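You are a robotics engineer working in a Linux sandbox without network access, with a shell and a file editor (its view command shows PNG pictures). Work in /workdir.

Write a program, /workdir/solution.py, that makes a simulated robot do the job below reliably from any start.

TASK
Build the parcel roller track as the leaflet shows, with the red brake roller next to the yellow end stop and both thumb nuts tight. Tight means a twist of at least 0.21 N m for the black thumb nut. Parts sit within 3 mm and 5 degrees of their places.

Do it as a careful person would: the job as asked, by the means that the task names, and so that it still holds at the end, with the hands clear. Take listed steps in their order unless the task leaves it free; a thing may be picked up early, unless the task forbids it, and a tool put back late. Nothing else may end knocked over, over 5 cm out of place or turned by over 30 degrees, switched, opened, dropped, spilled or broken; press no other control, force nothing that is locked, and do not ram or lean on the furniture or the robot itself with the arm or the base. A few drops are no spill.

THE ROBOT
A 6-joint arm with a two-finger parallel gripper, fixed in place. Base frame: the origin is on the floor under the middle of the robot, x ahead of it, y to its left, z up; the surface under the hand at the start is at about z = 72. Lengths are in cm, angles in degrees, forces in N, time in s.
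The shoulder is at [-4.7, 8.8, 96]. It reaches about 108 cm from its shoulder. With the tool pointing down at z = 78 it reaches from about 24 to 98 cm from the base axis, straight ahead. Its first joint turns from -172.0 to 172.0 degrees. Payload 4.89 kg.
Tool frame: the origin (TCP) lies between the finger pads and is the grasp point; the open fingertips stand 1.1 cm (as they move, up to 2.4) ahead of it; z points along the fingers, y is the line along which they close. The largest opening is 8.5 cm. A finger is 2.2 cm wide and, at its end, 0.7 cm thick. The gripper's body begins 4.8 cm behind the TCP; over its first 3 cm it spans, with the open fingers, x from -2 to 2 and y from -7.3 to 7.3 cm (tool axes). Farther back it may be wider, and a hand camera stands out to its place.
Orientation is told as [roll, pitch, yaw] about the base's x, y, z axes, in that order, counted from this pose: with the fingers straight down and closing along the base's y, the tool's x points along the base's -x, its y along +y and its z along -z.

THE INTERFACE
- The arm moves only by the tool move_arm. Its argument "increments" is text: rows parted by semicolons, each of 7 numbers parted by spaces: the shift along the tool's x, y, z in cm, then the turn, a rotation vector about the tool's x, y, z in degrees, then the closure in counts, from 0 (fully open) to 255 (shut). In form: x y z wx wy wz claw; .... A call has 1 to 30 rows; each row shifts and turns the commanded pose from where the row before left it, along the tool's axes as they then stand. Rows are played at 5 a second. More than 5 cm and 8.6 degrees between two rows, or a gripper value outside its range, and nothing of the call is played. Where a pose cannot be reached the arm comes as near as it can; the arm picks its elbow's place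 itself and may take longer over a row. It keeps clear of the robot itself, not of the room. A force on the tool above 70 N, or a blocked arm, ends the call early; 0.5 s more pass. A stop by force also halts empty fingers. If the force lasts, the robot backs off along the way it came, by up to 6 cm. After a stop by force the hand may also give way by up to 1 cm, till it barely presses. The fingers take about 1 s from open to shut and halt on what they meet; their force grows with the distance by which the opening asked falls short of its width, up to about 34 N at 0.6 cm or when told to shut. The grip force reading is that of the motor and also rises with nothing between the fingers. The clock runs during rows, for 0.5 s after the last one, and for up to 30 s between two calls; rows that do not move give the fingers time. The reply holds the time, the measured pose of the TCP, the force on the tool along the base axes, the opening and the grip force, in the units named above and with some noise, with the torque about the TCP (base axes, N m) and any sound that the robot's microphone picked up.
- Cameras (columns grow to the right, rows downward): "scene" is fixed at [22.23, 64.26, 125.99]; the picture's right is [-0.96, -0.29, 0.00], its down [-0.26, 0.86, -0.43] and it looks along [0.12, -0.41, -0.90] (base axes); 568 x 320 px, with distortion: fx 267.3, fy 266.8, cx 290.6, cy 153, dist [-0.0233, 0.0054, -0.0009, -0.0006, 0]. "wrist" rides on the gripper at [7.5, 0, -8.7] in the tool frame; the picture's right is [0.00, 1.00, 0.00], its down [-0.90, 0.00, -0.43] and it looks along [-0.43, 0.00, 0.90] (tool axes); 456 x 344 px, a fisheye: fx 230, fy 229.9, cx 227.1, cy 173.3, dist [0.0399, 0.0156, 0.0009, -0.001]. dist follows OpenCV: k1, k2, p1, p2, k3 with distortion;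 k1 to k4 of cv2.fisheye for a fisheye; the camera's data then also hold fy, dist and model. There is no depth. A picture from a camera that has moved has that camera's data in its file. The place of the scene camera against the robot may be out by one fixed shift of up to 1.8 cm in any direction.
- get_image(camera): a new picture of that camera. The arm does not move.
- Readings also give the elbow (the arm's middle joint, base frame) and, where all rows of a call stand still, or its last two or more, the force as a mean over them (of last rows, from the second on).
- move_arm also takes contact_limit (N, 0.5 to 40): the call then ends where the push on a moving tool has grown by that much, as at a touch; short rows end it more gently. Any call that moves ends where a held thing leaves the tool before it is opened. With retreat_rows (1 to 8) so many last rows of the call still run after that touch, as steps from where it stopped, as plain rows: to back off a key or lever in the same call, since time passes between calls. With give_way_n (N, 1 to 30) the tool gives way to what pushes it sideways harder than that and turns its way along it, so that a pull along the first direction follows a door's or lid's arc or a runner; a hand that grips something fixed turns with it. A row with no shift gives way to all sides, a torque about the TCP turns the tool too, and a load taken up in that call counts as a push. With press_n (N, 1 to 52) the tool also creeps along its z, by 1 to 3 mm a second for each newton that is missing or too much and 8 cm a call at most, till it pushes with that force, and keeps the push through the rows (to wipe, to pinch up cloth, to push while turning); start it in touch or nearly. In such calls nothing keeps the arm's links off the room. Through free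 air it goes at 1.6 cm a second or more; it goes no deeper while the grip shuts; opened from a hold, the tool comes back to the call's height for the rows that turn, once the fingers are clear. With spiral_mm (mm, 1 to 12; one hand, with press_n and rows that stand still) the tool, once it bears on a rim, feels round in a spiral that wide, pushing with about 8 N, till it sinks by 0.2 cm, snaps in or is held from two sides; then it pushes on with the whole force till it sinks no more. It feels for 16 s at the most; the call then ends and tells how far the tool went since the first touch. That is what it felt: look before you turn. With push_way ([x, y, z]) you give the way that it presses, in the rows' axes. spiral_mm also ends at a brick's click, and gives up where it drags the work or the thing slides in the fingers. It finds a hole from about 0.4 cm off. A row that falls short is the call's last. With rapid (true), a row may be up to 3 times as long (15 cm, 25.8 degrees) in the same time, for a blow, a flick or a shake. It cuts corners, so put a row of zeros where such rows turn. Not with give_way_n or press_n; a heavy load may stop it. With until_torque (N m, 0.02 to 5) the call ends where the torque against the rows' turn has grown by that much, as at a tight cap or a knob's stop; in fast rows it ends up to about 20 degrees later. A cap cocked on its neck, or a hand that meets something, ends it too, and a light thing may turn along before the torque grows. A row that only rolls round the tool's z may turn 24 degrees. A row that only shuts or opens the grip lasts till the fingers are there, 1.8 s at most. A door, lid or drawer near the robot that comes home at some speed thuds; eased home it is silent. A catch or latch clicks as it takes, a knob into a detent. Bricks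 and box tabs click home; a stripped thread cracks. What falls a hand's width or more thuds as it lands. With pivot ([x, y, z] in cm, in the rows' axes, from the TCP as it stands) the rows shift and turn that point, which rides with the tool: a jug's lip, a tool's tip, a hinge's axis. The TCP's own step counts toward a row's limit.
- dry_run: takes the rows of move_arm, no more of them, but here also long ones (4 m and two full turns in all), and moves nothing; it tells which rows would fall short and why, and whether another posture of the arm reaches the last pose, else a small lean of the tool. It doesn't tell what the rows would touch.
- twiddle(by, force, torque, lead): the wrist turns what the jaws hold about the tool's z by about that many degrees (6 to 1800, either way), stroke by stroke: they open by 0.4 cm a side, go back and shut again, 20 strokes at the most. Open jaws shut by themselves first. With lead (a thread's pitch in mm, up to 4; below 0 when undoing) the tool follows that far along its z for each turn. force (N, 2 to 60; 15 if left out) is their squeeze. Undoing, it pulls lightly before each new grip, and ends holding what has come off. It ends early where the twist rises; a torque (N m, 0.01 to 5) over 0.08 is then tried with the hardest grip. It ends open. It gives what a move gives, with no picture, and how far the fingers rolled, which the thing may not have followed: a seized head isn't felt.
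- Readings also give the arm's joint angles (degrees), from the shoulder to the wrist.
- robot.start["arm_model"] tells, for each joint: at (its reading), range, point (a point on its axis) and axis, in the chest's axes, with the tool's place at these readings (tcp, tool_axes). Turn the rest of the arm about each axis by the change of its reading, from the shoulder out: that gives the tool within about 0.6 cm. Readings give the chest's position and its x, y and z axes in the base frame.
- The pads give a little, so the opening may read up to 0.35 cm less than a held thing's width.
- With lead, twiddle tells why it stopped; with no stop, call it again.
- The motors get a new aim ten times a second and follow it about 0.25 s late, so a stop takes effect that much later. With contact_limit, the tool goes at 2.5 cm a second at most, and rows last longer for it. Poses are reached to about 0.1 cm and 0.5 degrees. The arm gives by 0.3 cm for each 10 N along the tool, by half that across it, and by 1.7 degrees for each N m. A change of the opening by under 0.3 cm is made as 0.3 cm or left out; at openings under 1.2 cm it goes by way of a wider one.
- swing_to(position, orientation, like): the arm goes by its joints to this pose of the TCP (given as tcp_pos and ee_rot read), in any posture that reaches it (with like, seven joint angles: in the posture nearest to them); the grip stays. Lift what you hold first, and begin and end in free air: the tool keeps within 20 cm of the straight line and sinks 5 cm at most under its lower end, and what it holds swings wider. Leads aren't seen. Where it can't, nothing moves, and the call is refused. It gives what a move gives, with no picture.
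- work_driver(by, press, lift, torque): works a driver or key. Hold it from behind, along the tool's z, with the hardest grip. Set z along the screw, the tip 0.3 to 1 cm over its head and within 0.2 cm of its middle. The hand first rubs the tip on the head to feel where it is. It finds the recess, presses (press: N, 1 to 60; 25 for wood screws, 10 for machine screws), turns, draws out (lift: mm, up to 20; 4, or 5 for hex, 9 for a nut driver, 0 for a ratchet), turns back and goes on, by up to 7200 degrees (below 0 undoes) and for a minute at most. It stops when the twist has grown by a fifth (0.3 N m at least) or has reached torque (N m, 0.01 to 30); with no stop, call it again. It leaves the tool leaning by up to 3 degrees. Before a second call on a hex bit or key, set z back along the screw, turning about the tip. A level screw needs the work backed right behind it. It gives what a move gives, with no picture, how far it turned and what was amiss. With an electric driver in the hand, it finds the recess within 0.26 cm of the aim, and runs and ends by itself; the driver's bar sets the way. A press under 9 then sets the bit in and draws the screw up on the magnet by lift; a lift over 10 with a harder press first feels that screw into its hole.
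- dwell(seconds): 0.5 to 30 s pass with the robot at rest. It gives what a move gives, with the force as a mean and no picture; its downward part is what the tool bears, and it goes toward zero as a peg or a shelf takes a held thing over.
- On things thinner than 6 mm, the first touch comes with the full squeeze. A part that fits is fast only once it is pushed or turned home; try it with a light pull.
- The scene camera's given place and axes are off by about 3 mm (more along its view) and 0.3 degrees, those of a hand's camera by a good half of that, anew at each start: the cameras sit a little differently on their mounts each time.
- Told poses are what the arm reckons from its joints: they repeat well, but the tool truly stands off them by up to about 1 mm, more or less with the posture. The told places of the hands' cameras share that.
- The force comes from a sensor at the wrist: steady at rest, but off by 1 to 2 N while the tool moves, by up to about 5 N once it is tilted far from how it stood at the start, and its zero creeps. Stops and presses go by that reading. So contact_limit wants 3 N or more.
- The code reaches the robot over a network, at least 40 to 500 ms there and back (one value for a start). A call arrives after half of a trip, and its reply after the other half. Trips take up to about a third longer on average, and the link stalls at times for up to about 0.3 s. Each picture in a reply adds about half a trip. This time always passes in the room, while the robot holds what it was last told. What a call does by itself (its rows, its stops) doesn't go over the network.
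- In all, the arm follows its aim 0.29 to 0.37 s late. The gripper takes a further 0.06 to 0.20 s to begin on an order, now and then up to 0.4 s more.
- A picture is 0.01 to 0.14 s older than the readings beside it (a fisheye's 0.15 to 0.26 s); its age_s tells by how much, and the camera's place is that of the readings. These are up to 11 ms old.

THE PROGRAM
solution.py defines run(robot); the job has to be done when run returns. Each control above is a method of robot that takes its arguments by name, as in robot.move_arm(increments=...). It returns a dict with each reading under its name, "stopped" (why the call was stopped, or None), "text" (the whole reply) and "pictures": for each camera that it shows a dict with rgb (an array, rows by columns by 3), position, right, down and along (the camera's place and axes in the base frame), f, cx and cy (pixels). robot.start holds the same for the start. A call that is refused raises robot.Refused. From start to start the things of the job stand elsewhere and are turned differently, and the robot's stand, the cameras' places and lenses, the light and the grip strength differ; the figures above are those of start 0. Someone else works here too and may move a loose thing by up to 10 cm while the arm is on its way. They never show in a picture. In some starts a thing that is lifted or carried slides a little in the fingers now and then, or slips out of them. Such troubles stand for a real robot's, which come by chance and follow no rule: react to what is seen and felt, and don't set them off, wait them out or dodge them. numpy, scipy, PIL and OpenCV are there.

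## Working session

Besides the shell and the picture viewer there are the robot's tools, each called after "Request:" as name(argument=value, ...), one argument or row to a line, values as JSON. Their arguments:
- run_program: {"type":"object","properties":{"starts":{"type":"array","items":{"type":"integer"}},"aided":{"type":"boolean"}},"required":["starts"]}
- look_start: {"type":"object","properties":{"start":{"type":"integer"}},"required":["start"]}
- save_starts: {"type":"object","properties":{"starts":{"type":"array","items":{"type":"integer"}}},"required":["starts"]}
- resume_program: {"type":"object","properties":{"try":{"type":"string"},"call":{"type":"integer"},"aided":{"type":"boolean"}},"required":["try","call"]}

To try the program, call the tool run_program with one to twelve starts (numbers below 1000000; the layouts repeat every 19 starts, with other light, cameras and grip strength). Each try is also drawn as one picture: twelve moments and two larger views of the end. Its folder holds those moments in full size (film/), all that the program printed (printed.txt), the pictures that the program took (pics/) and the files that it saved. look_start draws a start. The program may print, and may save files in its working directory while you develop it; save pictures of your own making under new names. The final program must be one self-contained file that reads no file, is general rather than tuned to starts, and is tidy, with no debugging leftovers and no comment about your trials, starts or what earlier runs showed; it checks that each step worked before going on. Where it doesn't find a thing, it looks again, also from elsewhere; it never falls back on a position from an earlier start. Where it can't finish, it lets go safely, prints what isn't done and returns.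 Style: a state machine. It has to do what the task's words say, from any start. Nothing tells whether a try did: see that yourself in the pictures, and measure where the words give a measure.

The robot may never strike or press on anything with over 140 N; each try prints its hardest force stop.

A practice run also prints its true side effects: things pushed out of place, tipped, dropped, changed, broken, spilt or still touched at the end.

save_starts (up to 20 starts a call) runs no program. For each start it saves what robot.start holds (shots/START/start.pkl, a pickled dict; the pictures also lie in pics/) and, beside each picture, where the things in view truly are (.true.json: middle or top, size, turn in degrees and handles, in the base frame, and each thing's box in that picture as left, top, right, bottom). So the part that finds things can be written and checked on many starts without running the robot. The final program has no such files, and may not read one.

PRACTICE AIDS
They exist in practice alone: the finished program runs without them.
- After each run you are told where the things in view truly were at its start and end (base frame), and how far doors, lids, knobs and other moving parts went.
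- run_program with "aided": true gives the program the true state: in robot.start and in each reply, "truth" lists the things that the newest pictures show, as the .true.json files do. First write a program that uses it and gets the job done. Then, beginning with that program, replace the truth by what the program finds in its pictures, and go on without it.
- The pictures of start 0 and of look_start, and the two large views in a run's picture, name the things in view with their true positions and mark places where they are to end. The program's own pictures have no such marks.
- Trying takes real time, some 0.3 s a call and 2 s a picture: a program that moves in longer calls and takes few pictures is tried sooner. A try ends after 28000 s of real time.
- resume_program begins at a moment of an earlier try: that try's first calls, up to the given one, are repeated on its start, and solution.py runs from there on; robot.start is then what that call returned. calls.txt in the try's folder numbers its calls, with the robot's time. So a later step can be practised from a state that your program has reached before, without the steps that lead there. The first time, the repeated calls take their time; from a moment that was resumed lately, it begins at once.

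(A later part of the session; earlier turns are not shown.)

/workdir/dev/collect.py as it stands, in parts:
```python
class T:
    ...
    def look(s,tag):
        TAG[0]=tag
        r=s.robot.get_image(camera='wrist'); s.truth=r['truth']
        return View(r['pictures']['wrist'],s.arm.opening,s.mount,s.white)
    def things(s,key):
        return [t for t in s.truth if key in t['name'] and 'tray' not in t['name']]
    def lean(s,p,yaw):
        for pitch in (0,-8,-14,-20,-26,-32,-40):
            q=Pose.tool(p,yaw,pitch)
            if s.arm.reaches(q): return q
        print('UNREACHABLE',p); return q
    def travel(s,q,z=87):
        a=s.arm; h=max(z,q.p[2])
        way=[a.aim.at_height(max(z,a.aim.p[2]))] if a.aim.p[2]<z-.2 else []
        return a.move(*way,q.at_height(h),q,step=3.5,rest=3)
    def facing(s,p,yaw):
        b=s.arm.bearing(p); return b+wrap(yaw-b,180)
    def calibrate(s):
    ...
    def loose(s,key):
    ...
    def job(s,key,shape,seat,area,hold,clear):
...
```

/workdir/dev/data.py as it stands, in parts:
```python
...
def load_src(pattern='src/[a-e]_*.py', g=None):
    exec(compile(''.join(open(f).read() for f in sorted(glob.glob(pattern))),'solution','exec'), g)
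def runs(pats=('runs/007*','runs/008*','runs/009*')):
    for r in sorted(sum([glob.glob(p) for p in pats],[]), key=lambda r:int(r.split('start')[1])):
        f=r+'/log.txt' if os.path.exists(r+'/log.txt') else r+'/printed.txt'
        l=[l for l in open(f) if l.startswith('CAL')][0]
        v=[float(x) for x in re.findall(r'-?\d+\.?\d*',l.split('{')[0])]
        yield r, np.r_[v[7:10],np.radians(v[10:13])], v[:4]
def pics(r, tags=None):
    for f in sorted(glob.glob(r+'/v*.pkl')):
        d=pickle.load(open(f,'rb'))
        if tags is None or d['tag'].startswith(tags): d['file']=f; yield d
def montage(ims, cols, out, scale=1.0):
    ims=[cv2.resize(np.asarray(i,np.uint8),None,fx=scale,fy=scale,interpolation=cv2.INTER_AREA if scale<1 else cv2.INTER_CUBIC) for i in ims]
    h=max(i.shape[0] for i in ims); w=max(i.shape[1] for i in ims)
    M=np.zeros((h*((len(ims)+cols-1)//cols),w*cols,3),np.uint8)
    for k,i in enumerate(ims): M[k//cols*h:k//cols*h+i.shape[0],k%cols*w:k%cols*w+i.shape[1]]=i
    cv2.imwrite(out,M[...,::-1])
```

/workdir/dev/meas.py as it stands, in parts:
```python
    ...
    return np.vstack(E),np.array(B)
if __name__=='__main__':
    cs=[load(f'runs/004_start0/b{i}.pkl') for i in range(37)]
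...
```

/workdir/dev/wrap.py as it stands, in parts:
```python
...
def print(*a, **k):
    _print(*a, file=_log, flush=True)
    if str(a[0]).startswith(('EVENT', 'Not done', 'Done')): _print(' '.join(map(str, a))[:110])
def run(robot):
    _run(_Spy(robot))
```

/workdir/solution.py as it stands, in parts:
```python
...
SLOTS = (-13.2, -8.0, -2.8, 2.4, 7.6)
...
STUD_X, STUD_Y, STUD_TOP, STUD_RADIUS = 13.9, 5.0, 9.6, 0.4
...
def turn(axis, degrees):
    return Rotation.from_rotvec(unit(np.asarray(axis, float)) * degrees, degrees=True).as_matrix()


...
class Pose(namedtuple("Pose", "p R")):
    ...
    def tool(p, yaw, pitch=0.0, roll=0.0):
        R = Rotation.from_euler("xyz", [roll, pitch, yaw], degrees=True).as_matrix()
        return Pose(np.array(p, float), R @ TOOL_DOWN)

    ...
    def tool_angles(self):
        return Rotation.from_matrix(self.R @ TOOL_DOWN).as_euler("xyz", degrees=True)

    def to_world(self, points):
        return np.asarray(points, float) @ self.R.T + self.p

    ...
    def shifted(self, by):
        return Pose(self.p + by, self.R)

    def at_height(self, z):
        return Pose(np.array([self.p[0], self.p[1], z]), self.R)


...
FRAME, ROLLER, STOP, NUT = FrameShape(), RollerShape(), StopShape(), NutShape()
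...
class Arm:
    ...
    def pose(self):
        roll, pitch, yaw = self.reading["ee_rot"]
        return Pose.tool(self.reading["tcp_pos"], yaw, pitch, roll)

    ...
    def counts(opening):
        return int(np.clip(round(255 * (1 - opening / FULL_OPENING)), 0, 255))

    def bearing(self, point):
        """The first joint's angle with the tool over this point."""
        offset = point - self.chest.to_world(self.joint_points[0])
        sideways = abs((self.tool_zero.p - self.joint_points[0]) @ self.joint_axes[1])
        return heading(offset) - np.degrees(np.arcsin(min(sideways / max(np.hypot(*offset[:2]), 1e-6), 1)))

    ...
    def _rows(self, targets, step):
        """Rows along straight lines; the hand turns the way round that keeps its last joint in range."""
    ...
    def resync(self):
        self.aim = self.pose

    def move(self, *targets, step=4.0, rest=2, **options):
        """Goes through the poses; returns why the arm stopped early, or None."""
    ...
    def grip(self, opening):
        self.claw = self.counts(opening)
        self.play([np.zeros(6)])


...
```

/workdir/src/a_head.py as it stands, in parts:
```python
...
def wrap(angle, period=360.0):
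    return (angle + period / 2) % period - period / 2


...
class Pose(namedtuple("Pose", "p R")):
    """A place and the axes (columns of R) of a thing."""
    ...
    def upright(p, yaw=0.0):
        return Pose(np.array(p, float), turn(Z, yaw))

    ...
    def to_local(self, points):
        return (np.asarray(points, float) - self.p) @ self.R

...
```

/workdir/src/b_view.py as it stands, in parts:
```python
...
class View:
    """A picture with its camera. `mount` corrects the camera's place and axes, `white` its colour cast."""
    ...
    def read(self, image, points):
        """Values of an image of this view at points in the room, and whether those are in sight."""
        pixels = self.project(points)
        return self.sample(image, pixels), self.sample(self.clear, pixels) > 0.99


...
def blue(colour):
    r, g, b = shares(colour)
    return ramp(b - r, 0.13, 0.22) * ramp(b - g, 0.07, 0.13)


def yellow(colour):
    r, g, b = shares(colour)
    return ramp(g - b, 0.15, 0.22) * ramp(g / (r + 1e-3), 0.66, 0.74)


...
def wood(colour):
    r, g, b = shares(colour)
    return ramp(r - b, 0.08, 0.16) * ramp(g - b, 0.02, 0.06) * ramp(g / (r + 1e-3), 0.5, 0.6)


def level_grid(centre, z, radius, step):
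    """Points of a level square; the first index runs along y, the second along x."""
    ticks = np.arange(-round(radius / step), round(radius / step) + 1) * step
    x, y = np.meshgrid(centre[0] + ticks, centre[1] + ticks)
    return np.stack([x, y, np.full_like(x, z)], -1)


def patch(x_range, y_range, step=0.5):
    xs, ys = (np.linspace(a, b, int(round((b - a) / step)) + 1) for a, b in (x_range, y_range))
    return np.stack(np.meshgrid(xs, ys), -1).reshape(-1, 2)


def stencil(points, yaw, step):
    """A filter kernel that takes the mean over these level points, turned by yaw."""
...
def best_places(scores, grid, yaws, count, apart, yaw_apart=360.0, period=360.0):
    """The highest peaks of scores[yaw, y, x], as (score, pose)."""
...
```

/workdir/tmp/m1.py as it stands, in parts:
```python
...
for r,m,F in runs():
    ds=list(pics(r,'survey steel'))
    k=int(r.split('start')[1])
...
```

View /workdir/tmp/m1.png

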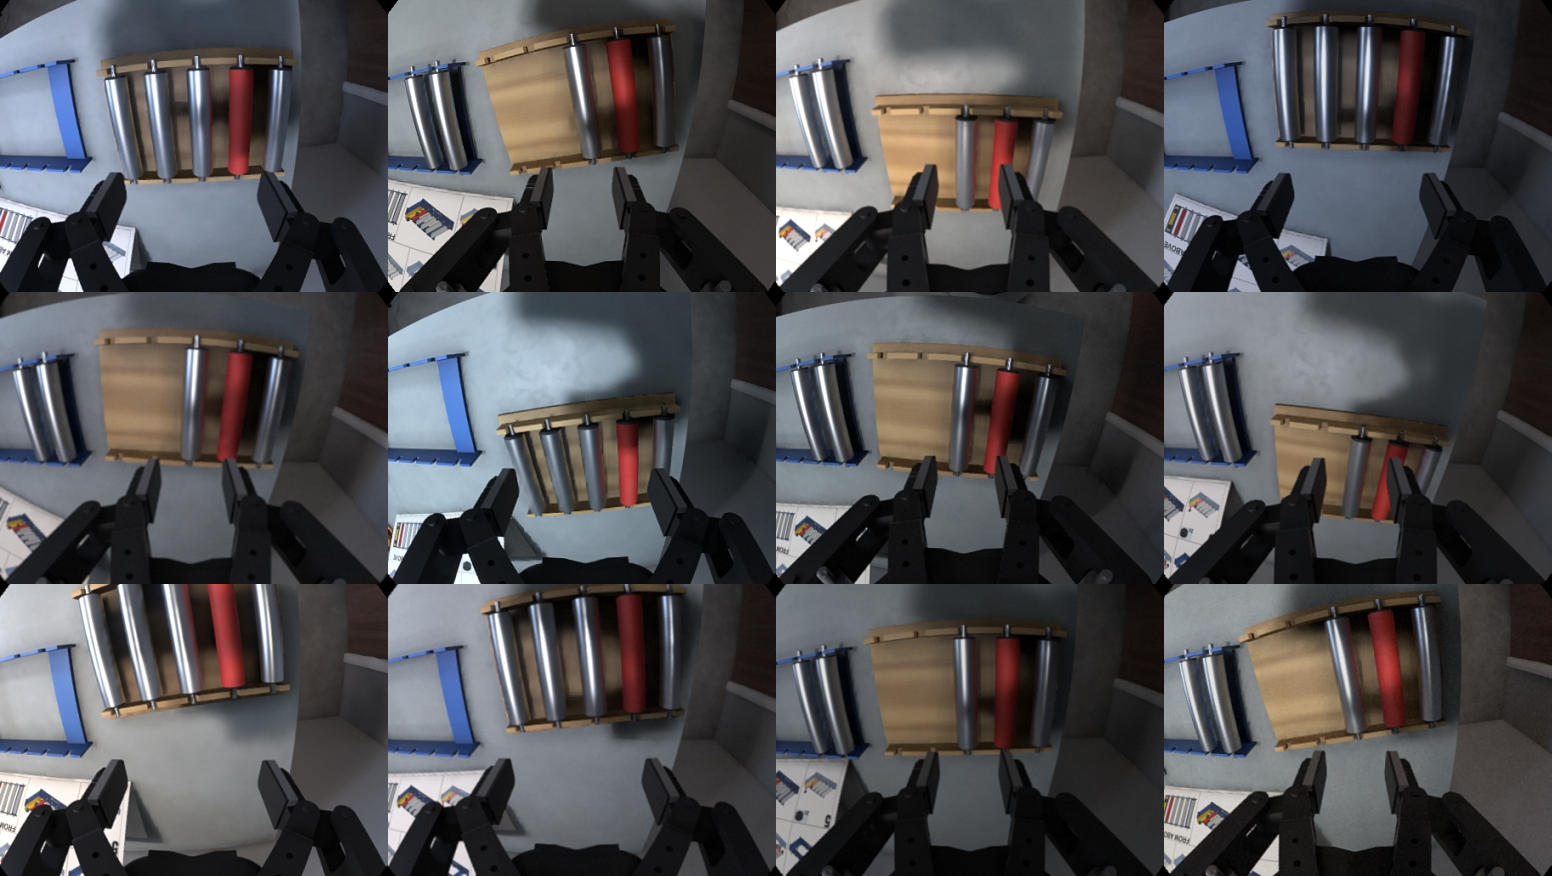

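```bash
cd /workdir && cat > tmp/r1.py <<'E'
import sys; sys.path.insert(0,'dev'); from data import *
load_src(g=globals())
from scipy.signal import fftconvolve
def edge_field(view,grid):
    colour,seen=view.read(view.colour,grid)
    slope=cv2.Sobel(colour,-1,1,0,scale=1/8)+1j*cv2.Sobel(colour,-1,0,1,scale=1/8)
    floor=(2+0.05*colour.mean(-1))**2*3
    seen=cv2.erode(seen.astype(np.uint8),np.ones((3,3)))>0
    return (slope**2).sum(-1)/((np.abs(slope)**2).sum(-1)+floor)*seen, seen
def both(p): return np.vstack([p,-p])
RP=[(both(patch((1.6,1.7),(-7,7),.25)),0,.25),(patch((-1,1),(-7,7),.25),0,.2),(both(patch((-1.25,1.25),(7.4,7.9),.25)),90,.4),(both(patch((-.5,.5),(8.4,9.2),.25)),0,.15)]
def guess(views,centre,radius,z,count,step=.25):
    grid=level_grid(centre,z,radius+10,step)
    fs=[edge_field(v,grid) for v in views]; field=sum(f for f,_ in fs)/np.maximum(sum(s for _,s in fs),1)
    tint=sum(v.read(np.maximum(wood(v.colour),np.maximum(blue(v.colour),yellow(v.colour))),grid)[0]*s for v,(_,s) in zip(views,fs))/np.maximum(sum(s for _,s in fs),1)
    yaws=np.arange(0,180,5); S=[]
    for yaw in yaws:
        s=0
        for pts,nu,w in RP:
            s=s+w*cv2.filter2D((field*np.exp(-2j*np.radians(yaw+nu))).real.astype(np.float32),-1,stencil(pts,yaw,step),borderType=cv2.BORDER_CONSTANT)
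        s=s-.4*cv2.filter2D(tint.astype(np.float32),-1,stencil(patch((-1.2,1.2),(-7,7),.25),yaw,step),borderType=cv2.BORDER_CONSTANT)
        S.append(s)
    S=np.array(S); S[:,np.linalg.norm(grid[...,:2]-centre[:2],axis=-1)>radius]=-np.inf
    return best_places(S,grid,yaws,count,2.0,20,180)
if __name__=='__main__':
  for r,m,F in runs():
    for d in list(pics(r,('survey steel','survey brake','lost')))[::2]:
        v=View(d,d['reading']['width'],m); t0=time.time()
        c=v.eye.copy()
        g=guess([v],c,22,F[2]+2.8,14)
        T=[t for t in d['truth'] if t['name'].endswith('roller') and np.linalg.norm(np.array(t['centre'])[:2]-c[:2])<21]
        out=[]; used=set()
        for t in T:
            P=Pose.upright(t['centre'],t['yaw']); ls=[P.to_local(p.p) for _,p in g]
            ok=[k for k,l in enumerate(ls) if abs(l[0])<1.5 and abs(l[1])<2 and abs(wrap(g[k][1].yaw-t['yaw'],180))<10]
            used|=set(ok)
            out.append('#%d %.2f(%.1f,%.1f)'%(ok[0],g[ok[0]][0],ls[ok[0]][0],ls[ok[0]][1]) if ok else 'MISS')
        print(r[9:],d['tag'][:4],' '.join(out),'| false %.2f'%max([s for k,(s,_) in enumerate(g) if k not in used]),'%.1fs'%(time.time()-t0))
E
python3 tmp/r1.py 2>&1 | cut -c1-170 | head -70
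```

```text
Traceback (most recent call last):
  File "/workdir/tmp/r1.py", line 28, in <module>
    v=View(d,d['reading']['width'],m); t0=time.time()
  File "solution", line 114, in __init__
  File "solution", line 122, in remount
  File "scipy/spatial/transform/_rotation.pyx", line 1280, in scipy.spatial.transform._rotation.Rotation.from_rotvec
ValueError: Expected `rot_vec` to have shape (3,) or (N, 3), got (2,)
```

```bash
cd /workdir && sed -i 's/np.r_\[v\[7:10\],np.radians(v\[10:13\])\]/np.r_[v[6:9],np.radians(v[9:12])]/' dev/data.py && python3 tmp/r1.py 2>&1 | cut -c1-170 | head -70
```

```text
start1 surv #0 0.40(-0.1,0.1) #5 0.27(0.1,-0.1) #2 0.33(1.0,-0.2) #1 0.35(0.1,0.1) #3 0.32(0.0,0.2) | false 0.25 0.7s
start1 surv #1 0.29(-0.1,-0.9) #2 0.28(-0.1,-0.0) #0 0.41(0.1,0.1) | false 0.27 0.7s
start1 surv #0 0.41(0.0,-0.0) | false 0.29 0.7s
start2 surv #2 0.28(-0.6,-0.7) #12 0.22(-0.1,-0.3) #3 0.27(1.0,-0.2) #9 0.23(0.7,1.0) #0 0.30(-0.0,-0.0) | false 0.30 0.7s
start2 surv #3 0.29(-1.1,-0.4) #12 0.20(0.0,1.9) #0 0.32(-0.0,0.1) | false 0.30 0.7s
start2 surv #0 0.34(0.1,0.1) | false 0.31 0.7s
start3 surv #0 0.36(-0.2,-0.5) #1 0.33(-0.2,-0.5) #2 0.32(-0.1,-0.5) #7 0.27(-1.0,-0.7) #3 0.31(0.0,-0.4) | false 0.30 0.7s
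start3 surv #0 0.36(-0.1,-0.4) #1 0.33(-0.0,-0.6) #2 0.31(-0.0,-0.5) | false 0.30 0.7s
start3 lost #1 0.31(-0.2,0.1) #3 0.23(0.8,0.2) | false 0.35 0.7s
start3 surv #2 0.27(0.0,-0.2) #1 0.28(0.2,2.0) | false 0.38 0.7s
start4 surv #1 0.31(-0.6,-0.1) #4 0.27(-0.2,0.3) #0 0.34(-0.1,0.3) #2 0.30(-0.4,-0.1) #3 0.29(0.1,0.3) | false 0.23 0.7s
start4 surv #0 0.30(-0.3,0.3) #3 0.27(-0.2,0.2) #2 0.27(-0.3,0.2) | false 0.28 0.7s
start4 surv #0 0.29(-0.2,0.2) | false 0.28 0.7s
start5 surv #0 0.37(-1.5,-0.9) #2 0.34(0.1,-0.6) #3 0.34(0.0,-0.4) #4 0.32(-0.6,-0.2) #1 0.36(0.2,-0.3) | false 0.31 0.7s
start5 surv #1 0.38(-1.2,-0.8) #3 0.30(0.1,-0.6) #0 0.39(0.2,-0.2) | false 0.29 0.7s
start5 surv #0 0.37(0.2,-0.2) | false 0.32 0.6s
start6 surv #0 0.38(-0.1,-0.7) #6 0.25(-0.0,-0.4) #1 0.33(-0.1,-0.3) #5 0.29(-0.1,-0.1) #2 0.33(-0.2,-0.3) | false 0.30 0.6s
start6 surv #0 0.37(-0.1,-0.6) #4 0.27(-0.2,-0.3) #2 0.31(-0.1,-0.5) | false 0.32 0.7s
start6 lost MISS #3 0.32(-0.3,-0.8) #0 0.40(0.5,1.9) #5 0.29(0.2,0.6) | false 0.35 0.7s
start6 surv #0 0.35(-0.1,-0.5) #1 0.32(0.4,0.0) | false 0.30 0.7s
start6 lost #3 0.31(0.1,-0.5) #1 0.40(0.3,1.9) #2 0.31(0.1,0.6) | false 0.40 0.7s
start7 surv #0 0.36(-0.2,-0.7) #3 0.33(-0.0,-0.4) #1 0.34(-0.7,-0.1) #2 0.33(-1.3,-0.1) #4 0.33(-0.0,-0.4) | false 0.30 0.7s
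start7 surv #0 0.40(-0.2,-0.7) #3 0.32(-0.1,-0.5) #1 0.33(0.0,-0.4) | false 0.30 0.6s
start7 surv #0 0.30(-0.1,-0.6) | false 0.28 0.6s
start8 surv #1 0.36(-0.3,-0.1) #5 0.26(-0.0,-0.2) #3 0.27(-0.1,-0.2) #2 0.30(0.0,0.1) #0 0.36(0.1,0.3) | false 0.26 0.6s
start8 surv #1 0.34(-0.2,-0.3) #5 0.25(-0.2,-0.2) #0 0.44(-0.1,-0.2) | false 0.30 0.6s
start8 surv #0 0.45(-0.1,0.0) | false 0.30 0.6s
start9 surv #5 0.27(0.1,0.1) #3 0.28(0.2,0.7) #1 0.31(0.1,0.2) #0 0.32(0.1,0.8) | false 0.29 0.6s
start9 surv #0 0.38(0.1,0.1) #5 0.27(0.2,0.7) #11 0.22(0.3,0.2) | false 0.28 0.6s
start9 surv #8 0.23(0.3,0.6) | false 0.29 0.6s
start10 surv #2 0.35(-0.2,-0.2) #6 0.29(0.1,-0.1) #3 0.32(-0.3,0.0) #0 0.41(0.4,0.0) #1 0.37(-0.1,0.4) | false 0.31 0.6s
start10 surv #1 0.39(-0.3,-0.2) #3 0.29(-0.0,-0.1) #0 0.40(-0.2,0.2) | false 0.30 0.6s
start10 surv #0 0.40(-0.1,0.1) | false 0.34 0.6s
start11 surv #3 0.29(-0.4,0.1) #7 0.24(-0.0,-0.0) #0 0.35(-0.1,0.1) #2 0.33(-0.2,0.1) #1 0.35(-0.0,0.2) | false 0.25 0.6s
start11 surv #0 0.33(-0.4,0.0) #6 0.23(0.0,-0.1) #1 0.30(-0.3,0.4) | false 0.29 0.6s
start11 surv #0 0.32(-0.2,0.2) | false 0.31 0.6s
start12 surv #1 0.30(-0.0,0.7) #2 0.30(-0.1,0.3) | false 0.31 0.6s
start12 surv #1 0.28(-0.1,0.8) MISS | false 0.28 0.6s
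start12 surv  | false 0.29 0.6s
start13 surv #2 0.41(0.4,0.5) #1 0.44(0.2,0.6) #3 0.41(0.2,0.4) MISS #0 0.44(0.1,0.3) | false 0.36 0.6s
start13 surv #2 0.42(0.4,0.6) #1 0.43(0.2,0.6) #0 0.44(0.1,0.3) | false 0.34 0.6s
start13 surv #0 0.42(0.1,0.3) | false 0.29 0.6s
start14 surv #1 0.36(-0.1,-0.5) #7 0.27(-0.0,0.1) #2 0.33(-0.1,0.1) #5 0.30(0.0,0.5) #0 0.38(0.0,-0.1) | false 0.31 0.6s
start14 surv #0 0.37(-0.2,-0.4) #5 0.26(-0.1,-0.0) #1 0.37(-0.0,0.1) | false 0.29 0.6s
start14 surv #0 0.40(0.2,-0.0) | false 0.31 0.6s
start15 surv #3 0.30(-1.4,0.6) #1 0.32(0.0,-0.8) #5 0.30(0.8,-0.1) #8 0.27(0.0,1.9) #2 0.31(-0.2,-0.5) | false 0.34 0.6s
start15 surv #3 0.32(-1.5,0.3) #2 0.32(-0.2,-0.7) #1 0.33(-0.2,-0.5) | false 0.35 0.6s
start15 surv #0 0.32(-0.2,-0.6) | false 0.28 0.6s
start16 surv #2 0.30(-0.3,-0.3) #13 0.22(0.0,-0.1) #1 0.31(-0.1,-0.0) #3 0.29(0.3,0.1) #0 0.36(0.1,0.0) | false 0.28 0.6s
start16 surv #2 0.29(-0.3,-0.1) #6 0.24(0.0,-0.0) #0 0.40(0.1,0.0) | false 0.33 0.6s
start16 surv #0 0.35(-0.0,0.2) | false 0.31 0.6s
start17 surv #0 0.34(0.1,0.5) #3 0.28(-0.0,0.1) #2 0.29(-0.1,0.5) #1 0.29(-0.1,0.4) | false 0.25 0.6s
start17 lost #4 0.26(-0.5,1.0) #3 0.29(-0.0,-0.9) #0 0.37(0.2,-0.9) | false 0.35 0.6s
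start17 lost #2 0.33(0.1,0.2) #3 0.32(-1.2,-0.3) | false 0.41 0.6s
start17 surv #4 0.35(-0.0,0.2) #2 0.41(0.2,-0.7) | false 0.44 0.6s
start18 surv #4 0.31(-0.2,-0.1) #8 0.26(0.1,-0.5) #9 0.26(0.1,1.8) #3 0.31(0.4,0.4) #0 0.36(0.2,-0.0) | false 0.35 0.6s
start18 surv #1 0.31(-0.3,0.1) #7 0.26(0.0,-0.3) #0 0.35(0.1,-0.1) | false 0.30 0.6s
start18 surv #0 0.37(0.0,0.0) | false 0.31 0.6s
```

```bash
cd /workdir && python3 - <<'E'
s=open('dev/collect.py').read()
s=s[:s.index('def run(robot):')]
s+='''
    def camera_over(s,p,h,side=0):
        yaw=s.facing(s.F.p,s.F.yaw+90); R=turn(Z,yaw)
        return s.lean(np.r_[p[:2],72+h]+R@[4,side,0],yaw)
    def drop(s,key,seat,area,hold,height,rng):
        a=s.arm
        s.travel(s.camera_over(area,20)); s.look('survey '+key)
        ts=[t for t in s.loose(key) if t['centre'] not in s.dropped and abs(t['centre'][2]-{'nut':73.2,'stop':73.8}.get(key,74.8))<.1]
        if not ts: return
        t=min(ts,key=lambda t:np.linalg.norm(np.array(t['centre'])-s.F.p)); p=np.array(t['centre'])
        yaw=s.facing(p,t['yaw']+90) if key!='nut' else a.bearing(p)+10
        g=s.lean(p+[0,0,hold],yaw); g=Pose(p-g.R[:,2]*hold,g.R); a.claw=a.counts(4.6)
        s.travel(g.shifted([0,0,5]),86); a.move(g,step=1,contact_limit=8); a.grip(0)
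        if a.opening<2: return
        goal=s.F@seat; z=72+height+hold; yaw2=s.facing(goal.p,s.F.yaw+90); pitch=g.tool_angles()[1]
        way=[g.at_height(z)]
        if key in('steel','brake'): way.append(Pose.tool(s.F.to_world([-19,0,0]),yaw2).at_height(z))
        way.append(Pose.tool(goal.p,yaw2,pitch).at_height(z))
        rows=a._rows(way,2.0); k=int(rng.integers(2 if key in('nut','stop') else 4,len(rows)+1)); rows=rows[:k+3]+[np.zeros(6)]*3
        a.reading=s.robot.move_arm(increments='; '.join(' '.join('%.4f'%v for v in r)+' %d'%(255 if i<k else a.counts(3.8)) for i,r in enumerate(rows[:30])))
        a.resync(); a.claw=0; c=a.pose.p
        for side,h in ((-7,20),(7,20)):
            s.travel(s.camera_over(c,h,side),88); s.look('lost '+key)
        ts=s.things(key)
        if ts:
            u=min(ts,key=lambda u:np.linalg.norm(np.array(u['centre'])-c)+100*(u['centre'] in s.dropped)); s.dropped.append(u['centre'])
            print('EVENT',key,'from',s.F.to_local(c).round(0),'at',s.F.to_local(u['centre']).round(1),round(wrap(u['yaw']-s.F.yaw,180)),u['tilt'],u['foot_top_z'])
            s.travel(s.camera_over(np.array(u['centre']),13),88); s.look('near '+key)
def run(robot):
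    s=T(robot); s.calibrate(); s.placed=[]; s.dropped=[]
    rng=np.random.default_rng(int(abs(s.F.p[0])*1000))
    cradle,tray=s.F.to_world([-34,0,0]),s.F.to_world([26,0,0])
    slots=[3,2,1,0,4]; n=int(rng.integers(0,5))
    for k in slots[:n]: s.job('steel',ROLLER,Pose.upright([SLOTS[k],0,3.8]),cradle,.8,6)
    for k in slots[n:n+2]: s.drop('steel' if k<4 else 'brake',Pose.upright([SLOTS[k],0,3.8]),cradle,.8,8.4,rng)
    if rng.random()<.5: s.drop('stop',Pose.upright([STUD_X,0,6.4]),tray,1.3,12,rng)
    else: s.job('stop',STOP,Pose.upright([STUD_X,0,6.4]),tray,1.3,10.5)
    for y in (-5,5): s.drop('nut',Pose.upright([STUD_X,y,8.6]),tray,1.75,11.3,rng)
'''
open('dev/drops.py','w').write(s)
E
cat src/[a-e]_*.py dev/drops.py dev/wrap.py > solution.py; python3 -c "import ast;ast.parse(open('solution.py').read())"; df -h . | tail -1; du -sh runs
```

```text
/dev/vda        252G  2.3G   79G   3% /
866M	runs
```

Request:
run_program(
  starts=[19,20,21,22,23,24,26,28,29,31],
  aided=true,
)

```text
start 19: the program ran to its end; ended at 220 s after 135 calls; force stops 0; side effects: none; picture: runs/010_start19/film.png
truly, at the start (base frame, cm): roller track frame middle [43.8, 52.8, 76.8], turned -2.0 degrees; steel track roller middle [-2.5, 49.7, 74.8], turned 0.0 degrees; steel track roller middle [8.7, 49.8, 74.8], turned 0.0 degrees; steel track roller middle [14.3, 49.8, 74.8], turned 0.0 degrees; steel track roller middle [19.9, 49.8, 74.8], turned 0.0 degrees; red brake roller middle [3.1, 49.7, 74.8], turned 0.0 degrees; yellow end stop middle [66.7, 50.4, 73.8], turned -1.0 degrees; black thumb nut middle [73.6, 46.3, 73.2], turned -91.0 degrees; black thumb nut middle [73.8, 54.3, 73.2], turned -91.0 degrees
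truly, at the end (base frame, cm): roller track frame middle [43.8, 52.8, 76.8], turned -2.0 degrees; steel track roller middle [10.5, 49.8, 75.7], turned -11.0 degrees; steel track roller middle [35.8, 53.1, 75.8], turned -2.0 degrees; steel track roller middle [41.0, 53.0, 75.8], turned -2.0 degrees; steel track roller middle [46.2, 52.7, 75.8], turned -2.0 degrees; red brake roller middle [30.6, 53.3, 75.8], turned -2.0 degrees; yellow end stop middle [57.8, 52.3, 78.4], turned -2.0 degrees; black thumb nut middle [73.3, 46.4, 73.2], turned -89.0 degrees; black thumb nut middle [73.9, 53.7, 73.2], turned -95.0 degrees; end stop tray middle [70.2, 50.4, 72.4], turned -1.0 degrees; red tape gun middle [88.6, 50.3, 74.9], turned 92.0 degrees; new waybill label middle [101.5, 44.5, 79.5], turned 0.0 degrees; label feeder middle [101.5, 47.1, 75.7], turned 0.0 degrees; roller track leaflet middle [55.4, 81.5, 85.3], turned -12.0 degrees; orange t-shirt middle [93.6, 84.5, 74.8], its own corners (two of the hem, then the upper outer ends) [[91.8, 78.2, 72.2], [100.5, 81.0, 72.2], [103.2, 84.1, 72.1], [85.4, 80.1, 72.1]], the middle of its top edge [95.7, 94.5, 72.2], 21% lying open
EVENT steel from [-35.  -3.   9.] at [-33.1  -4.3   3.8] -9 25 [73.2, 78.1]
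EVENT brake from [-6.  0.  9.] at [-13.2  -0.    3.9] 0 50 [73.6, 78.0]
EVENT nut from [30.  3. 11.] at [30.1  2.2  1.3] 87 0 [72.4, 74.0]
EVENT nut from [30. -5. 11.] at [29.8 -5.2  1.3] -87 0 [72.4, 74.0]

start 20: the program ran to its end; ended at 193 s after 109 calls; force stops 0; side effects: none; picture: runs/010_start20/film.png
truly, at the start (base frame, cm): roller track frame middle [60.2, 25.6, 76.8], turned -52.0 degrees; steel track roller middle [32.7, 63.0, 74.8], turned -49.0 degrees; steel track roller middle [40.0, 54.5, 74.8], turned -49.0 degrees; steel track roller middle [43.7, 50.3, 74.8], turned -49.0 degrees; steel track roller middle [47.3, 46.1, 74.8], turned -49.0 degrees; red brake roller middle [36.3, 58.8, 74.8], turned -49.0 degrees; yellow end stop middle [80.8, 13.1, 73.8], turned -44.0 degrees; black thumb nut middle [83.0, 5.3, 73.2], turned -134.0 degrees; black thumb nut middle [88.6, 11.0, 73.2], turned -134.0 degrees; end stop tray middle [83.3, 10.6, 72.4], turned -44.0 degrees
truly, at the end (base frame, cm): roller track frame middle [60.2, 25.6, 76.8], turned -52.0 degrees; steel track roller middle [48.7, 39.9, 73.6], turned -56.0 degrees; steel track roller middle [44.2, 47.8, 75.9], turned -53.0 degrees; steel track roller middle [58.4, 27.8, 75.8], turned -52.0 degrees; steel track roller middle [61.6, 23.7, 75.8], turned -52.0 degrees; red brake roller middle [36.3, 58.8, 74.8], turned -49.0 degrees; yellow end stop middle [74.2, 14.3, 74.1], turned -57.0 degrees; black thumb nut middle [66.6, 6.4, 72.8], turned 8.0 degrees; black thumb nut middle [88.3, 9.7, 73.2], turned -129.0 degrees; end stop tray middle [83.3, 10.6, 72.4], turned -44.0 degrees; red tape gun middle [94.7, -2.3, 74.9], turned 47.0 degrees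; label feeder middle [101.5, -13.7, 75.7], turned -45.0 degrees; new waybill label middle [99.7, -15.6, 79.5], turned -45.0 degrees; orange t-shirt middle [122.4, 18.3, 74.8], its own corners (two of the hem, then the upper outer ends) [[116.7, 15.1, 72.2], [124.8, 11.0, 72.2], [128.9, 11.2, 72.1], [113.5, 21.0, 72.1]], the middle of its top edge [130.9, 23.9, 72.2], 21% lying open; roller track leaflet middle [86.8, 45.5, 85.3], turned -59.0 degrees
EVENT inhand over steel [-0.03 -0.06  0.23] tilt 0 yaw -52.0 -51.9 3.12
EVENT steel from [-23.   0.   9.] at [-27.7   1.    4. ] 2 11 [72.5, 79.2]
EVENT steel from [-19.   0.   9.] at [-18.2  -0.3   1.7] -4 78 [71.7, 75.5]
EVENT stop from [15.  1. 13.] at [17.6  4.2  2.2] -5 13 [72.0, 76.2]
EVENT nut from [14. -5. 13.] at [19.2 -6.6  0.9] 60 180 [72.0, 73.6]
EVENT nut from [22. 10. 13.] at [29.9 12.6  1.3] -77 0 [72.4, 74.0]

start 21: the program ran to its end; ended at 221 s after 127 calls; force stops 0; side effects: none; picture: runs/010_start21/film.png
truly, at the start (base frame, cm): roller track frame middle [45.8, 68.4, 76.8], turned 1.0 degrees; steel track roller middle [0.5, 64.2, 74.8], turned 10.0 degrees; steel track roller middle [11.5, 66.2, 74.8], turned 10.0 degrees; steel track roller middle [17.0, 67.2, 74.8], turned 10.0 degrees; steel track roller middle [22.5, 68.3, 74.8], turned 10.0 degrees; red brake roller middle [6.0, 65.2, 74.8], turned 10.0 degrees; yellow end stop middle [68.0, 65.0, 73.8], turned 0.0 degrees; black thumb nut middle [75.0, 61.0, 73.2], turned -90.0 degrees; black thumb nut middle [75.0, 69.0, 73.2], turned -90.0 degrees
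truly, at the end (base frame, cm): roller track frame middle [45.8, 68.4, 76.8], turned 1.0 degrees; steel track roller middle [32.6, 68.4, 75.8], turned 1.0 degrees; steel track roller middle [37.8, 68.3, 75.8], turned 1.0 degrees; steel track roller middle [43.0, 68.4, 75.8], turned 1.0 degrees; steel track roller middle [48.2, 68.5, 75.8], turned 1.0 degrees; red brake roller middle [45.6, 68.3, 77.5], turned 1.0 degrees; yellow end stop middle [68.5, 64.6, 73.8], turned -3.0 degrees; black thumb nut middle [75.5, 60.1, 73.2], turned -94.0 degrees; black thumb nut middle [76.7, 67.2, 73.2], turned -77.0 degrees; end stop tray middle [72.3, 64.3, 72.4], turned -4.0 degrees; red tape gun middle [88.6, 65.3, 74.9], turned 92.0 degrees; label feeder middle [101.5, 62.1, 75.7], turned 0.0 degrees; new waybill label middle [101.5, 59.5, 79.5], turned 0.0 degrees; orange t-shirt middle [93.6, 99.5, 74.8], its own corners (two of the hem, then the upper outer ends) [[91.8, 93.2, 72.2], [100.5, 96.0, 72.2], [103.2, 99.1, 72.1], [85.4, 95.1, 72.1]], the middle of its top edge [95.7, 109.5, 72.2], 21% lying open; roller track leaflet middle [46.3, 93.8, 85.3], turned -2.0 degrees
EVENT steel from [-13.   0.   9.] at [-14.7   0.1   5.5] -1 0 [75.8, 79.0]
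EVENT brake from [ 6. -0.  9.] at [-0.2 -0.1  5.6] 0 38 [75.3, 79.8]
EVENT stop from [19. -2. 13.] at [22.2 -3.6  1.9] -1 0 [72.4, 75.2]
EVENT nut from [19. -3. 13.] at [29.3 -8.1  1.3] 87 0 [72.4, 74.0]
EVENT nut from [31. -2. 13.] at [30.9 -1.6  1.3] -78 0 [72.4, 74.0]

start 22: the program ran to its end; ended at 258 s after 137 calls; force stops 0; side effects: none; picture: runs/010_start22/film.png
truly, at the start (base frame, cm): roller track frame middle [39.8, 69.1, 76.8], turned -4.0 degrees; steel track roller middle [-5.2, 67.6, 74.8], turned -10.0 degrees; steel track roller middle [5.9, 65.8, 74.8], turned -10.0 degrees; steel track roller middle [11.4, 64.8, 74.8], turned -10.0 degrees; steel track roller middle [16.9, 63.9, 74.8], turned -10.0 degrees; red brake roller middle [0.3, 66.7, 74.8], turned -10.0 degrees; yellow end stop middle [63.0, 63.3, 73.8], turned 1.0 degrees; black thumb nut middle [70.0, 59.4, 73.2], turned -89.0 degrees; black thumb nut middle [69.9, 67.4, 73.2], turned -89.0 degrees
truly, at the end (base frame, cm): roller track frame middle [39.8, 69.1, 76.8], turned -4.0 degrees; steel track roller middle [14.1, 66.2, 75.9], turned 21.0 degrees; steel track roller middle [31.8, 69.7, 75.8], turned -4.0 degrees; steel track roller middle [37.1, 69.3, 75.8], turned -3.0 degrees; steel track roller middle [42.2, 69.0, 75.8], turned -3.0 degrees; red brake roller middle [22.4, 69.9, 73.6], turned -9.0 degrees; yellow end stop middle [53.7, 68.2, 78.4], turned -4.0 degrees; black thumb nut middle [67.7, 58.5, 73.2], turned -108.0 degrees; black thumb nut middle [71.1, 66.7, 73.2], turned -75.0 degrees; end stop tray middle [66.5, 63.3, 72.4], turned 1.0 degrees; red tape gun middle [83.6, 65.3, 74.9], turned 92.0 degrees; new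 waybill label middle [96.5, 59.5, 79.5], turned 0.0 degrees; label feeder middle [96.5, 62.1, 75.7], turned 0.0 degrees; roller track leaflet middle [49.0, 92.6, 85.3], turned -5.0 degrees; orange t-shirt middle [88.6, 99.5, 74.8], its own corners (two of the hem, then the upper outer ends) [[86.8, 93.2, 72.2], [95.5, 96.0, 72.2], [98.2, 99.1, 72.1], [80.4, 95.1, 72.1]], the middle of its top edge [90.7, 109.5, 72.2], 21% lying open
EVENT steel from [-32.  -2.   9.] at [-26.9  -4.2   3.9] -2 21 [72.1, 79.7]
EVENT brake from [-11.  -0.   9.] at [-17.4  -0.3   1.6] -6 18 [71.6, 75.6]
EVENT nut from [25. -2. 13.] at [31.4 -0.5  1.2] -72 0 [72.4, 74.0]
EVENT nut from [19.  2. 13.] at [28.5 -8.9  1.2] 75 0 [72.4, 74.0]

start 23: the program ran to its end; ended at 219 s after 138 calls; force stops 0; side effects: none; picture: runs/010_start23/film.png
truly, at the start (base frame, cm): roller track frame middle [65.0, 29.4, 76.8], turned -48.0 degrees; steel track roller middle [40.9, 68.2, 74.8], turned -49.0 degrees; steel track roller middle [48.3, 59.8, 74.8], turned -49.0 degrees; steel track roller middle [52.0, 55.6, 74.8], turned -49.0 degrees; steel track roller middle [55.7, 51.4, 74.8], turned -49.0 degrees; red brake roller middle [44.6, 64.0, 74.8], turned -49.0 degrees; yellow end stop middle [83.4, 15.6, 73.8], turned -45.0 degrees; black thumb nut middle [85.6, 7.8, 73.2], turned -135.0 degrees; black thumb nut middle [91.2, 13.5, 73.2], turned -135.0 degrees
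truly, at the end (base frame, cm): roller track frame middle [65.0, 29.4, 76.8], turned -47.0 degrees; steel track roller middle [56.1, 39.2, 75.8], turned -47.0 degrees; steel track roller middle [59.5, 35.3, 75.8], turned -47.0 degrees; steel track roller middle [63.1, 31.5, 75.8], turned -47.0 degrees; steel track roller middle [66.6, 27.6, 75.8], turned -47.0 degrees; red brake roller middle [52.3, 42.8, 73.6], turned -49.0 degrees; yellow end stop middle [83.4, 15.6, 73.8], turned -45.0 degrees; black thumb nut middle [76.3, 9.7, 73.9], turned -117.0 degrees; black thumb nut middle [89.9, 13.8, 73.2], turned -141.0 degrees; end stop tray middle [85.9, 13.1, 72.4], turned -45.0 degrees; red tape gun middle [98.2, 1.3, 74.9], turned 47.0 degrees; roller track leaflet middle [98.6, 43.5, 85.3], turned -42.0 degrees; label feeder middle [105.1, -10.2, 75.7], turned -45.0 degrees; new waybill label middle [103.2, -12.0, 79.5], turned -45.0 degrees; orange t-shirt middle [125.9, 21.9, 74.8], its own corners (two of the hem, then the upper outer ends) [[120.2, 18.7, 72.2], [128.4, 14.5, 72.2], [132.5, 14.8, 72.1], [117.0, 24.6, 72.1]], the middle of its top edge [134.5, 27.5, 72.2], 21% lying open
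EVENT inhand lifted steel [0.02 0.01 0.37] tilt 0 yaw -49.0 -48.7 3.13
EVENT inhand over steel [-0.04 -0.06  0.33] tilt 0 yaw -48.0 -47.7 3.13
EVENT inhand over steel [ 0.04 -0.    0.39] tilt 0 yaw -48.0 -47.7 3.13
EVENT brake from [-11.  -0.   9.] at [-18.4  -0.3   1.7] -2 54 [71.4, 75.8]
EVENT stop from [23.  4. 12.] at [22.7  4.3  1.9] 2 0 [72.4, 75.2]
EVENT nut from [14. -5. 13.] at [22.2 -5.   2. ] -70 62 [71.8, 76.1]
EVENT nut from [20.  6. 13.] at [28.4  7.8  1.3] 86 180 [72.4, 74.0]

start 24: the program ran to its end; ended at 214 s after 123 calls; force stops 0; side effects: none; picture: runs/010_start24/film.png
truly, at the start (base frame, cm): roller track frame middle [34.5, 59.0, 76.8], turned 3.0 degrees; steel track roller middle [-11.9, 53.1, 74.8], turned 1.0 degrees; steel track roller middle [-0.7, 53.3, 74.8], turned 1.0 degrees; steel track roller middle [4.9, 53.3, 74.8], turned 1.0 degrees; steel track roller middle [10.5, 53.4, 74.8], turned 1.0 degrees; red brake roller middle [-6.3, 53.2, 74.8], turned 1.0 degrees; yellow end stop middle [58.0, 60.2, 73.8], turned 2.0 degrees; black thumb nut middle [65.2, 56.5, 73.2], turned -88.0 degrees; black thumb nut middle [64.9, 64.5, 73.2], turned -88.0 degrees; end stop tray middle [61.5, 60.4, 72.4], turned 2.0 degrees
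truly, at the end (base frame, cm): roller track frame middle [34.5, 59.0, 76.8], turned 3.0 degrees; steel track roller middle [17.8, 58.2, 73.6], turned 4.0 degrees; steel track roller middle [26.5, 58.6, 75.8], turned 2.0 degrees; steel track roller middle [31.7, 58.9, 75.8], turned 3.0 degrees; steel track roller middle [36.9, 59.1, 75.8], turned 3.0 degrees; red brake roller middle [3.3, 55.4, 76.0], turned 4.0 degrees; yellow end stop middle [51.4, 60.0, 73.5], turned 177.0 degrees; black thumb nut middle [48.2, 64.6, 81.3], turned -35.0 degrees; black thumb nut middle [65.0, 64.5, 73.2], turned -87.0 degrees; end stop tray middle [61.7, 60.4, 72.4], turned 3.0 degrees; roller track leaflet middle [28.5, 92.5, 85.3], turned -11.0 degrees; red tape gun middle [78.6, 60.3, 74.9], turned 92.0 degrees
EVENT steel from [-15.  -0.   9.] at [-16.8  -0.    1.6] 1 36 [71.4, 75.8]
EVENT brake from [-26.  -1.   9.] at [-31.4  -2.1   4. ] 1 11 [72.5, 79.4]
EVENT stop from [14.  0. 13.] at [16.9  0.2  1.5] -6 90 [72.0, 75.0]
EVENT nut from [14.  5. 13.] at [13.9  4.9  9.3] -38 0 [80.5, 82.1]

start 26: the program ran to its end; ended at 230 s after 128 calls; force stops 0; side effects: none; picture: runs/010_start26/film.png
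truly, at the start (base frame, cm): roller track frame middle [45.0, 53.2, 76.8], turned -6.0 degrees; steel track roller middle [0.2, 52.7, 74.8], turned -5.0 degrees; steel track roller middle [11.3, 51.7, 74.8], turned -5.0 degrees; steel track roller middle [16.9, 51.3, 74.8], turned -5.0 degrees; steel track roller middle [22.5, 50.8, 74.8], turned -5.0 degrees; red brake roller middle [5.8, 52.2, 74.8], turned -5.0 degrees; yellow end stop middle [68.0, 55.0, 73.8], turned 0.0 degrees; black thumb nut middle [75.0, 51.0, 73.2], turned -90.0 degrees; black thumb nut middle [75.0, 59.0, 73.2], turned -90.0 degrees
truly, at the end (base frame, cm): roller track frame middle [45.0, 53.2, 76.8], turned -6.0 degrees; steel track roller middle [9.7, 53.3, 75.9], turned -5.0 degrees; steel track roller middle [37.1, 54.0, 75.8], turned -6.0 degrees; steel track roller middle [42.2, 53.5, 75.8], turned -6.0 degrees; steel track roller middle [47.4, 53.0, 75.8], turned -6.0 degrees; red brake roller middle [5.8, 52.2, 74.8], turned -5.0 degrees; yellow end stop middle [58.8, 51.7, 78.4], turned -6.0 degrees; black thumb nut middle [75.1, 50.1, 73.2], turned -85.0 degrees; black thumb nut middle [74.9, 58.9, 73.2], turned -105.0 degrees; end stop tray middle [71.5, 55.0, 72.4], turned 0.0 degrees; red tape gun middle [88.6, 55.3, 74.9], turned 92.0 degrees; roller track leaflet middle [56.0, 85.3, 85.3], turned -13.0 degrees; label feeder middle [101.5, 52.1, 75.7], turned 0.0 degrees; new waybill label middle [101.5, 49.5, 79.5], turned 0.0 degrees; orange t-shirt middle [93.6, 89.5, 74.8], its own corners (two of the hem, then the upper outer ends) [[91.8, 83.2, 72.2], [100.5, 86.0, 72.2], [103.2, 89.1, 72.1], [85.4, 85.1, 72.1]], the middle of its top edge [95.7, 99.5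, 72.2], 21% lying open
EVENT steel from [-30.  -2.   9.] at [-35.1  -3.5   3.9] 1 11 [72.5, 79.2]
EVENT nut from [28.  0. 13.] at [30.3  0.1  1.2] -79 0 [72.4, 74.0]
EVENT nut from [23.  7. 13.] at [29.1  8.8  1.2] 81 0 [72.4, 74.0]

start 28: the program ran to its end; ended at 193 s after 117 calls; force stops 0; side effects: none; picture: runs/010_start28/film.png
truly, at the start (base frame, cm): roller track frame middle [39.5, 49.8, 76.8], turned -7.0 degrees; steel track roller middle [-6.2, 63.8, 74.8], turned 1.0 degrees; steel track roller middle [5.0, 64.0, 74.8], turned 1.0 degrees; steel track roller middle [10.6, 64.2, 74.8], turned 1.0 degrees; steel track roller middle [16.2, 64.3, 74.8], turned 1.0 degrees; red brake roller middle [-0.6, 63.9, 74.8], turned 1.0 degrees; yellow end stop middle [63.0, 55.0, 73.8], turned 0.0 degrees; black thumb nut middle [70.0, 51.0, 73.2], turned -90.0 degrees; black thumb nut middle [70.0, 59.0, 73.2], turned -90.0 degrees; roller cradle middle [5.0, 64.0, 73.8], turned 1.0 degrees
truly, at the end (base frame, cm): 
EVENT inhand over steel [-0.05 -0.01  0.36] tilt 0 yaw -7.0 -7.0 3.11
EVENT steel from [-13.  -0.   9.] at [-7.9  0.1  3.9] 0 0 [74.2, 77.4]
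EVENT brake from [-29.   4.   9.] at [-35.    6.2   4.2] 10 28 [72.0, 80.2]
EVENT stop from [14.  0. 13.] at [23.8  0.7  2.3] 4 3 [72.4, 75.9]

start 29: the program ran to its end; ended at 190 s after 107 calls; force stops 0; side effects: none; picture: runs/010_start29/film.png
truly, at the start (base frame, cm): roller track frame middle [38.6, 53.4, 76.8], turned 5.0 degrees; steel track roller middle [-5.9, 52.7, 74.8], turned 0.0 degrees; steel track roller middle [5.3, 52.6, 74.8], turned 0.0 degrees; steel track roller middle [10.9, 52.5, 74.8], turned 0.0 degrees; steel track roller middle [16.5, 52.5, 74.8], turned 0.0 degrees; red brake roller middle [-0.3, 52.6, 74.8], turned 0.0 degrees; yellow end stop middle [62.8, 55.3, 73.8], turned 4.0 degrees; black thumb nut middle [70.0, 51.7, 73.2], turned -86.0 degrees; black thumb nut middle [69.5, 59.7, 73.2], turned -86.0 degrees; roller cradle middle [5.3, 52.6, 73.8], turned 0.0 degrees
truly, at the end (base frame, cm): 
EVENT steel from [-23.   1.   9.] at [-28.2   1.4   3.4] -4 36 [72.6, 78.3]
EVENT steel from [-15.   0.   9.] at [-20.7   0.6   2.8] 5 19 [72.4, 77.3]
EVENT stop from [14. -0. 13.] at [17.6 -1.1  1.4] 1 0 [72.0, 74.8]
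EVENT nut from [14. -5. 13.] at [15.7 -4.9  5.8] -44 0 [77.0, 78.6]

start 31: the program ran to its end; ended at 162 s after 90 calls; force stops 0; side effects: none; picture: runs/010_start31/film.png
truly, at the start (base frame, cm): roller track frame middle [39.7, 67.9, 76.8], turned 6.0 degrees; steel track roller middle [-6.3, 76.7, 74.8], turned -2.0 degrees; steel track roller middle [4.9, 76.4, 74.8], turned -2.0 degrees; steel track roller middle [10.5, 76.3, 74.8], turned -2.0 degrees; steel track roller middle [16.1, 76.1, 74.8], turned -2.0 degrees; red brake roller middle [-0.7, 76.6, 74.8], turned -2.0 degrees; yellow end stop middle [63.0, 65.0, 73.8], turned 0.0 degrees; black thumb nut middle [70.0, 61.0, 73.2], turned -90.0 degrees; black thumb nut middle [70.0, 69.0, 73.2], turned -90.0 degrees
truly, at the end (base frame, cm): roller track frame middle [39.7, 67.9, 76.8], turned 6.0 degrees; steel track roller middle [-6.3, 76.7, 74.8], turned -2.0 degrees; steel track roller middle [15.4, 69.9, 76.5], turned 4.0 degrees; steel track roller middle [22.1, 68.9, 73.6], turned -169.0 degrees; steel track roller middle [42.1, 68.2, 75.8], turned 6.0 degrees; red brake roller middle [-0.7, 76.6, 74.8], turned -2.0 degrees; yellow end stop middle [60.6, 68.4, 74.2], turned 91.0 degrees; black thumb nut middle [66.8, 68.0, 73.2], turned -104.0 degrees; black thumb nut middle [69.4, 69.2, 73.2], turned -82.0 degrees; end stop tray middle [66.5, 65.0, 72.4], turned 0.0 degrees; red tape gun middle [83.6, 65.3, 74.9], turned 92.0 degrees; roller track leaflet middle [49.9, 94.9, 85.3], turned 8.0 degrees; label feeder middle [96.5, 62.1, 75.7], turned 0.0 degrees; orange t-shirt middle [88.6, 99.5, 74.8], its own corners (two of the hem, then the upper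 outer ends) [[86.8, 93.2, 72.2], [95.5, 96.0, 72.2], [98.2, 99.1, 72.1], [80.4, 95.1, 72.1]], the middle of its top edge [90.7, 109.5, 72.2], 21% lying open
EVENT steel from [-17.  -0.   9.] at [-17.3   2.9   1.6] 5 125 [71.4, 75.8]
EVENT steel from [-21.   1.   9.] at [-23.9   4.6   4.5] -2 39 [71.8, 81.1]
EVENT stop from [14.  0. 13.] at [20.9 -1.8  2.2] 84 90 [72.4, 75.9]
EVENT nut from [28. -3. 13.] at [29.4 -2.   1.2] -88 0 [72.4, 74.0]
EVENT nut from [18.  1. 13.] at [27.  -2.8  1.2] 70 180 [72.4, 74.0]
```

```bash
cd /workdir && tail -8 runs/010_start28/log.txt | cut -c1-200; tail -8 runs/010_start29/log.txt | cut -c1-200; cat > tmp/m1.py <<'E'
import sys; sys.path.insert(0,'dev'); from data import *
ims=[]
for r,m,F in runs(('runs/010*',)):
    ims+=[d['rgb'] for d in pics(r,('near steel','near brake'))]
print(len(ims)); montage(ims[:16],4,'tmp/m1.png',0.85)
E
python3 tmp/m1.py
```

```text
   [110] move t=182.3 [70.08, 50.98, 75.04] [-0.2, -0.1, 39.2] F[0.32, -0.01, 0.44] T[-0.01, 0.06, 0.0] w2.85  
   [111] move t=185.7 [63.14, 47.93, 85.08] [-0.2, 0.1, 56.8] F[0.62, 0.11, -0.04] T[-0.03, 0.12, -0.01] w3.85  
   [112] move t=188.2 [70.49, 51.03, 92.01] [0.1, -0.1, 83.4] F[0.31, -0.09, 0.2] T[0.0, 0.03, 0.0] w8.51  
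   [113] pic lost nut
   [114] move t=190.8 [56.59, 52.66, 92.06] [0.1, -0.1, 83.4] F[0.58, -0.18, -0.05] T[0.05, 0.12, 0.0] w8.51  
   [115] pic lost nut
   [116] move t=193.1 [65.66, 50.78, 92.03] [0.1, -0.1, 83.4] F[0.41, 0.04, 0.05] T[-0.01, 0.02, 0.0] w8.51  
   [117] pic survey nut
   [100] move t=176.6 [69.57, 59.72, 80.02] [-0.1, -0.3, 44.4] F[0.69, 0.0, 0.44] T[0.03, 0.08, 0.01] w4.59  
   [101] move t=179.8 [69.58, 59.8, 74.98] [-0.1, -0.3, 44.4] F[0.29, -0.11, 0.66] T[0.0, 0.05, 0.01] w4.59 {'contact_limit': 8} 
   [102] move t=181.4 [69.58, 59.8, 74.98] [-0.1, -0.3, 44.4] F[0.13, -0.13, 0.76] T[0.03, 0.03, 0.01] w2.85  
   [103] move t=184.6 [63.74, 59.68, 85.04] [-0.1, -0.3, 61.0] F[0.6, -0.01, 0.07] T[0.01, 0.14, 0.0] w3.81  ['heard: thud']
   [104] move t=187.7 [70.38, 64.32, 92.03] [0.0, -8.1, 95.1] F[0.07, -0.06, 0.31] T[0.01, -0.01, -0.02] w8.51  
   [105] pic lost nut
   [106] move t=190.2 [56.41, 63.01, 92.01] [0.1, -0.2, 95.1] F[0.53, -0.32, -0.07] T[0.01, 0.06, 0.01] w8.51  
   [107] pic lost nut
18
```

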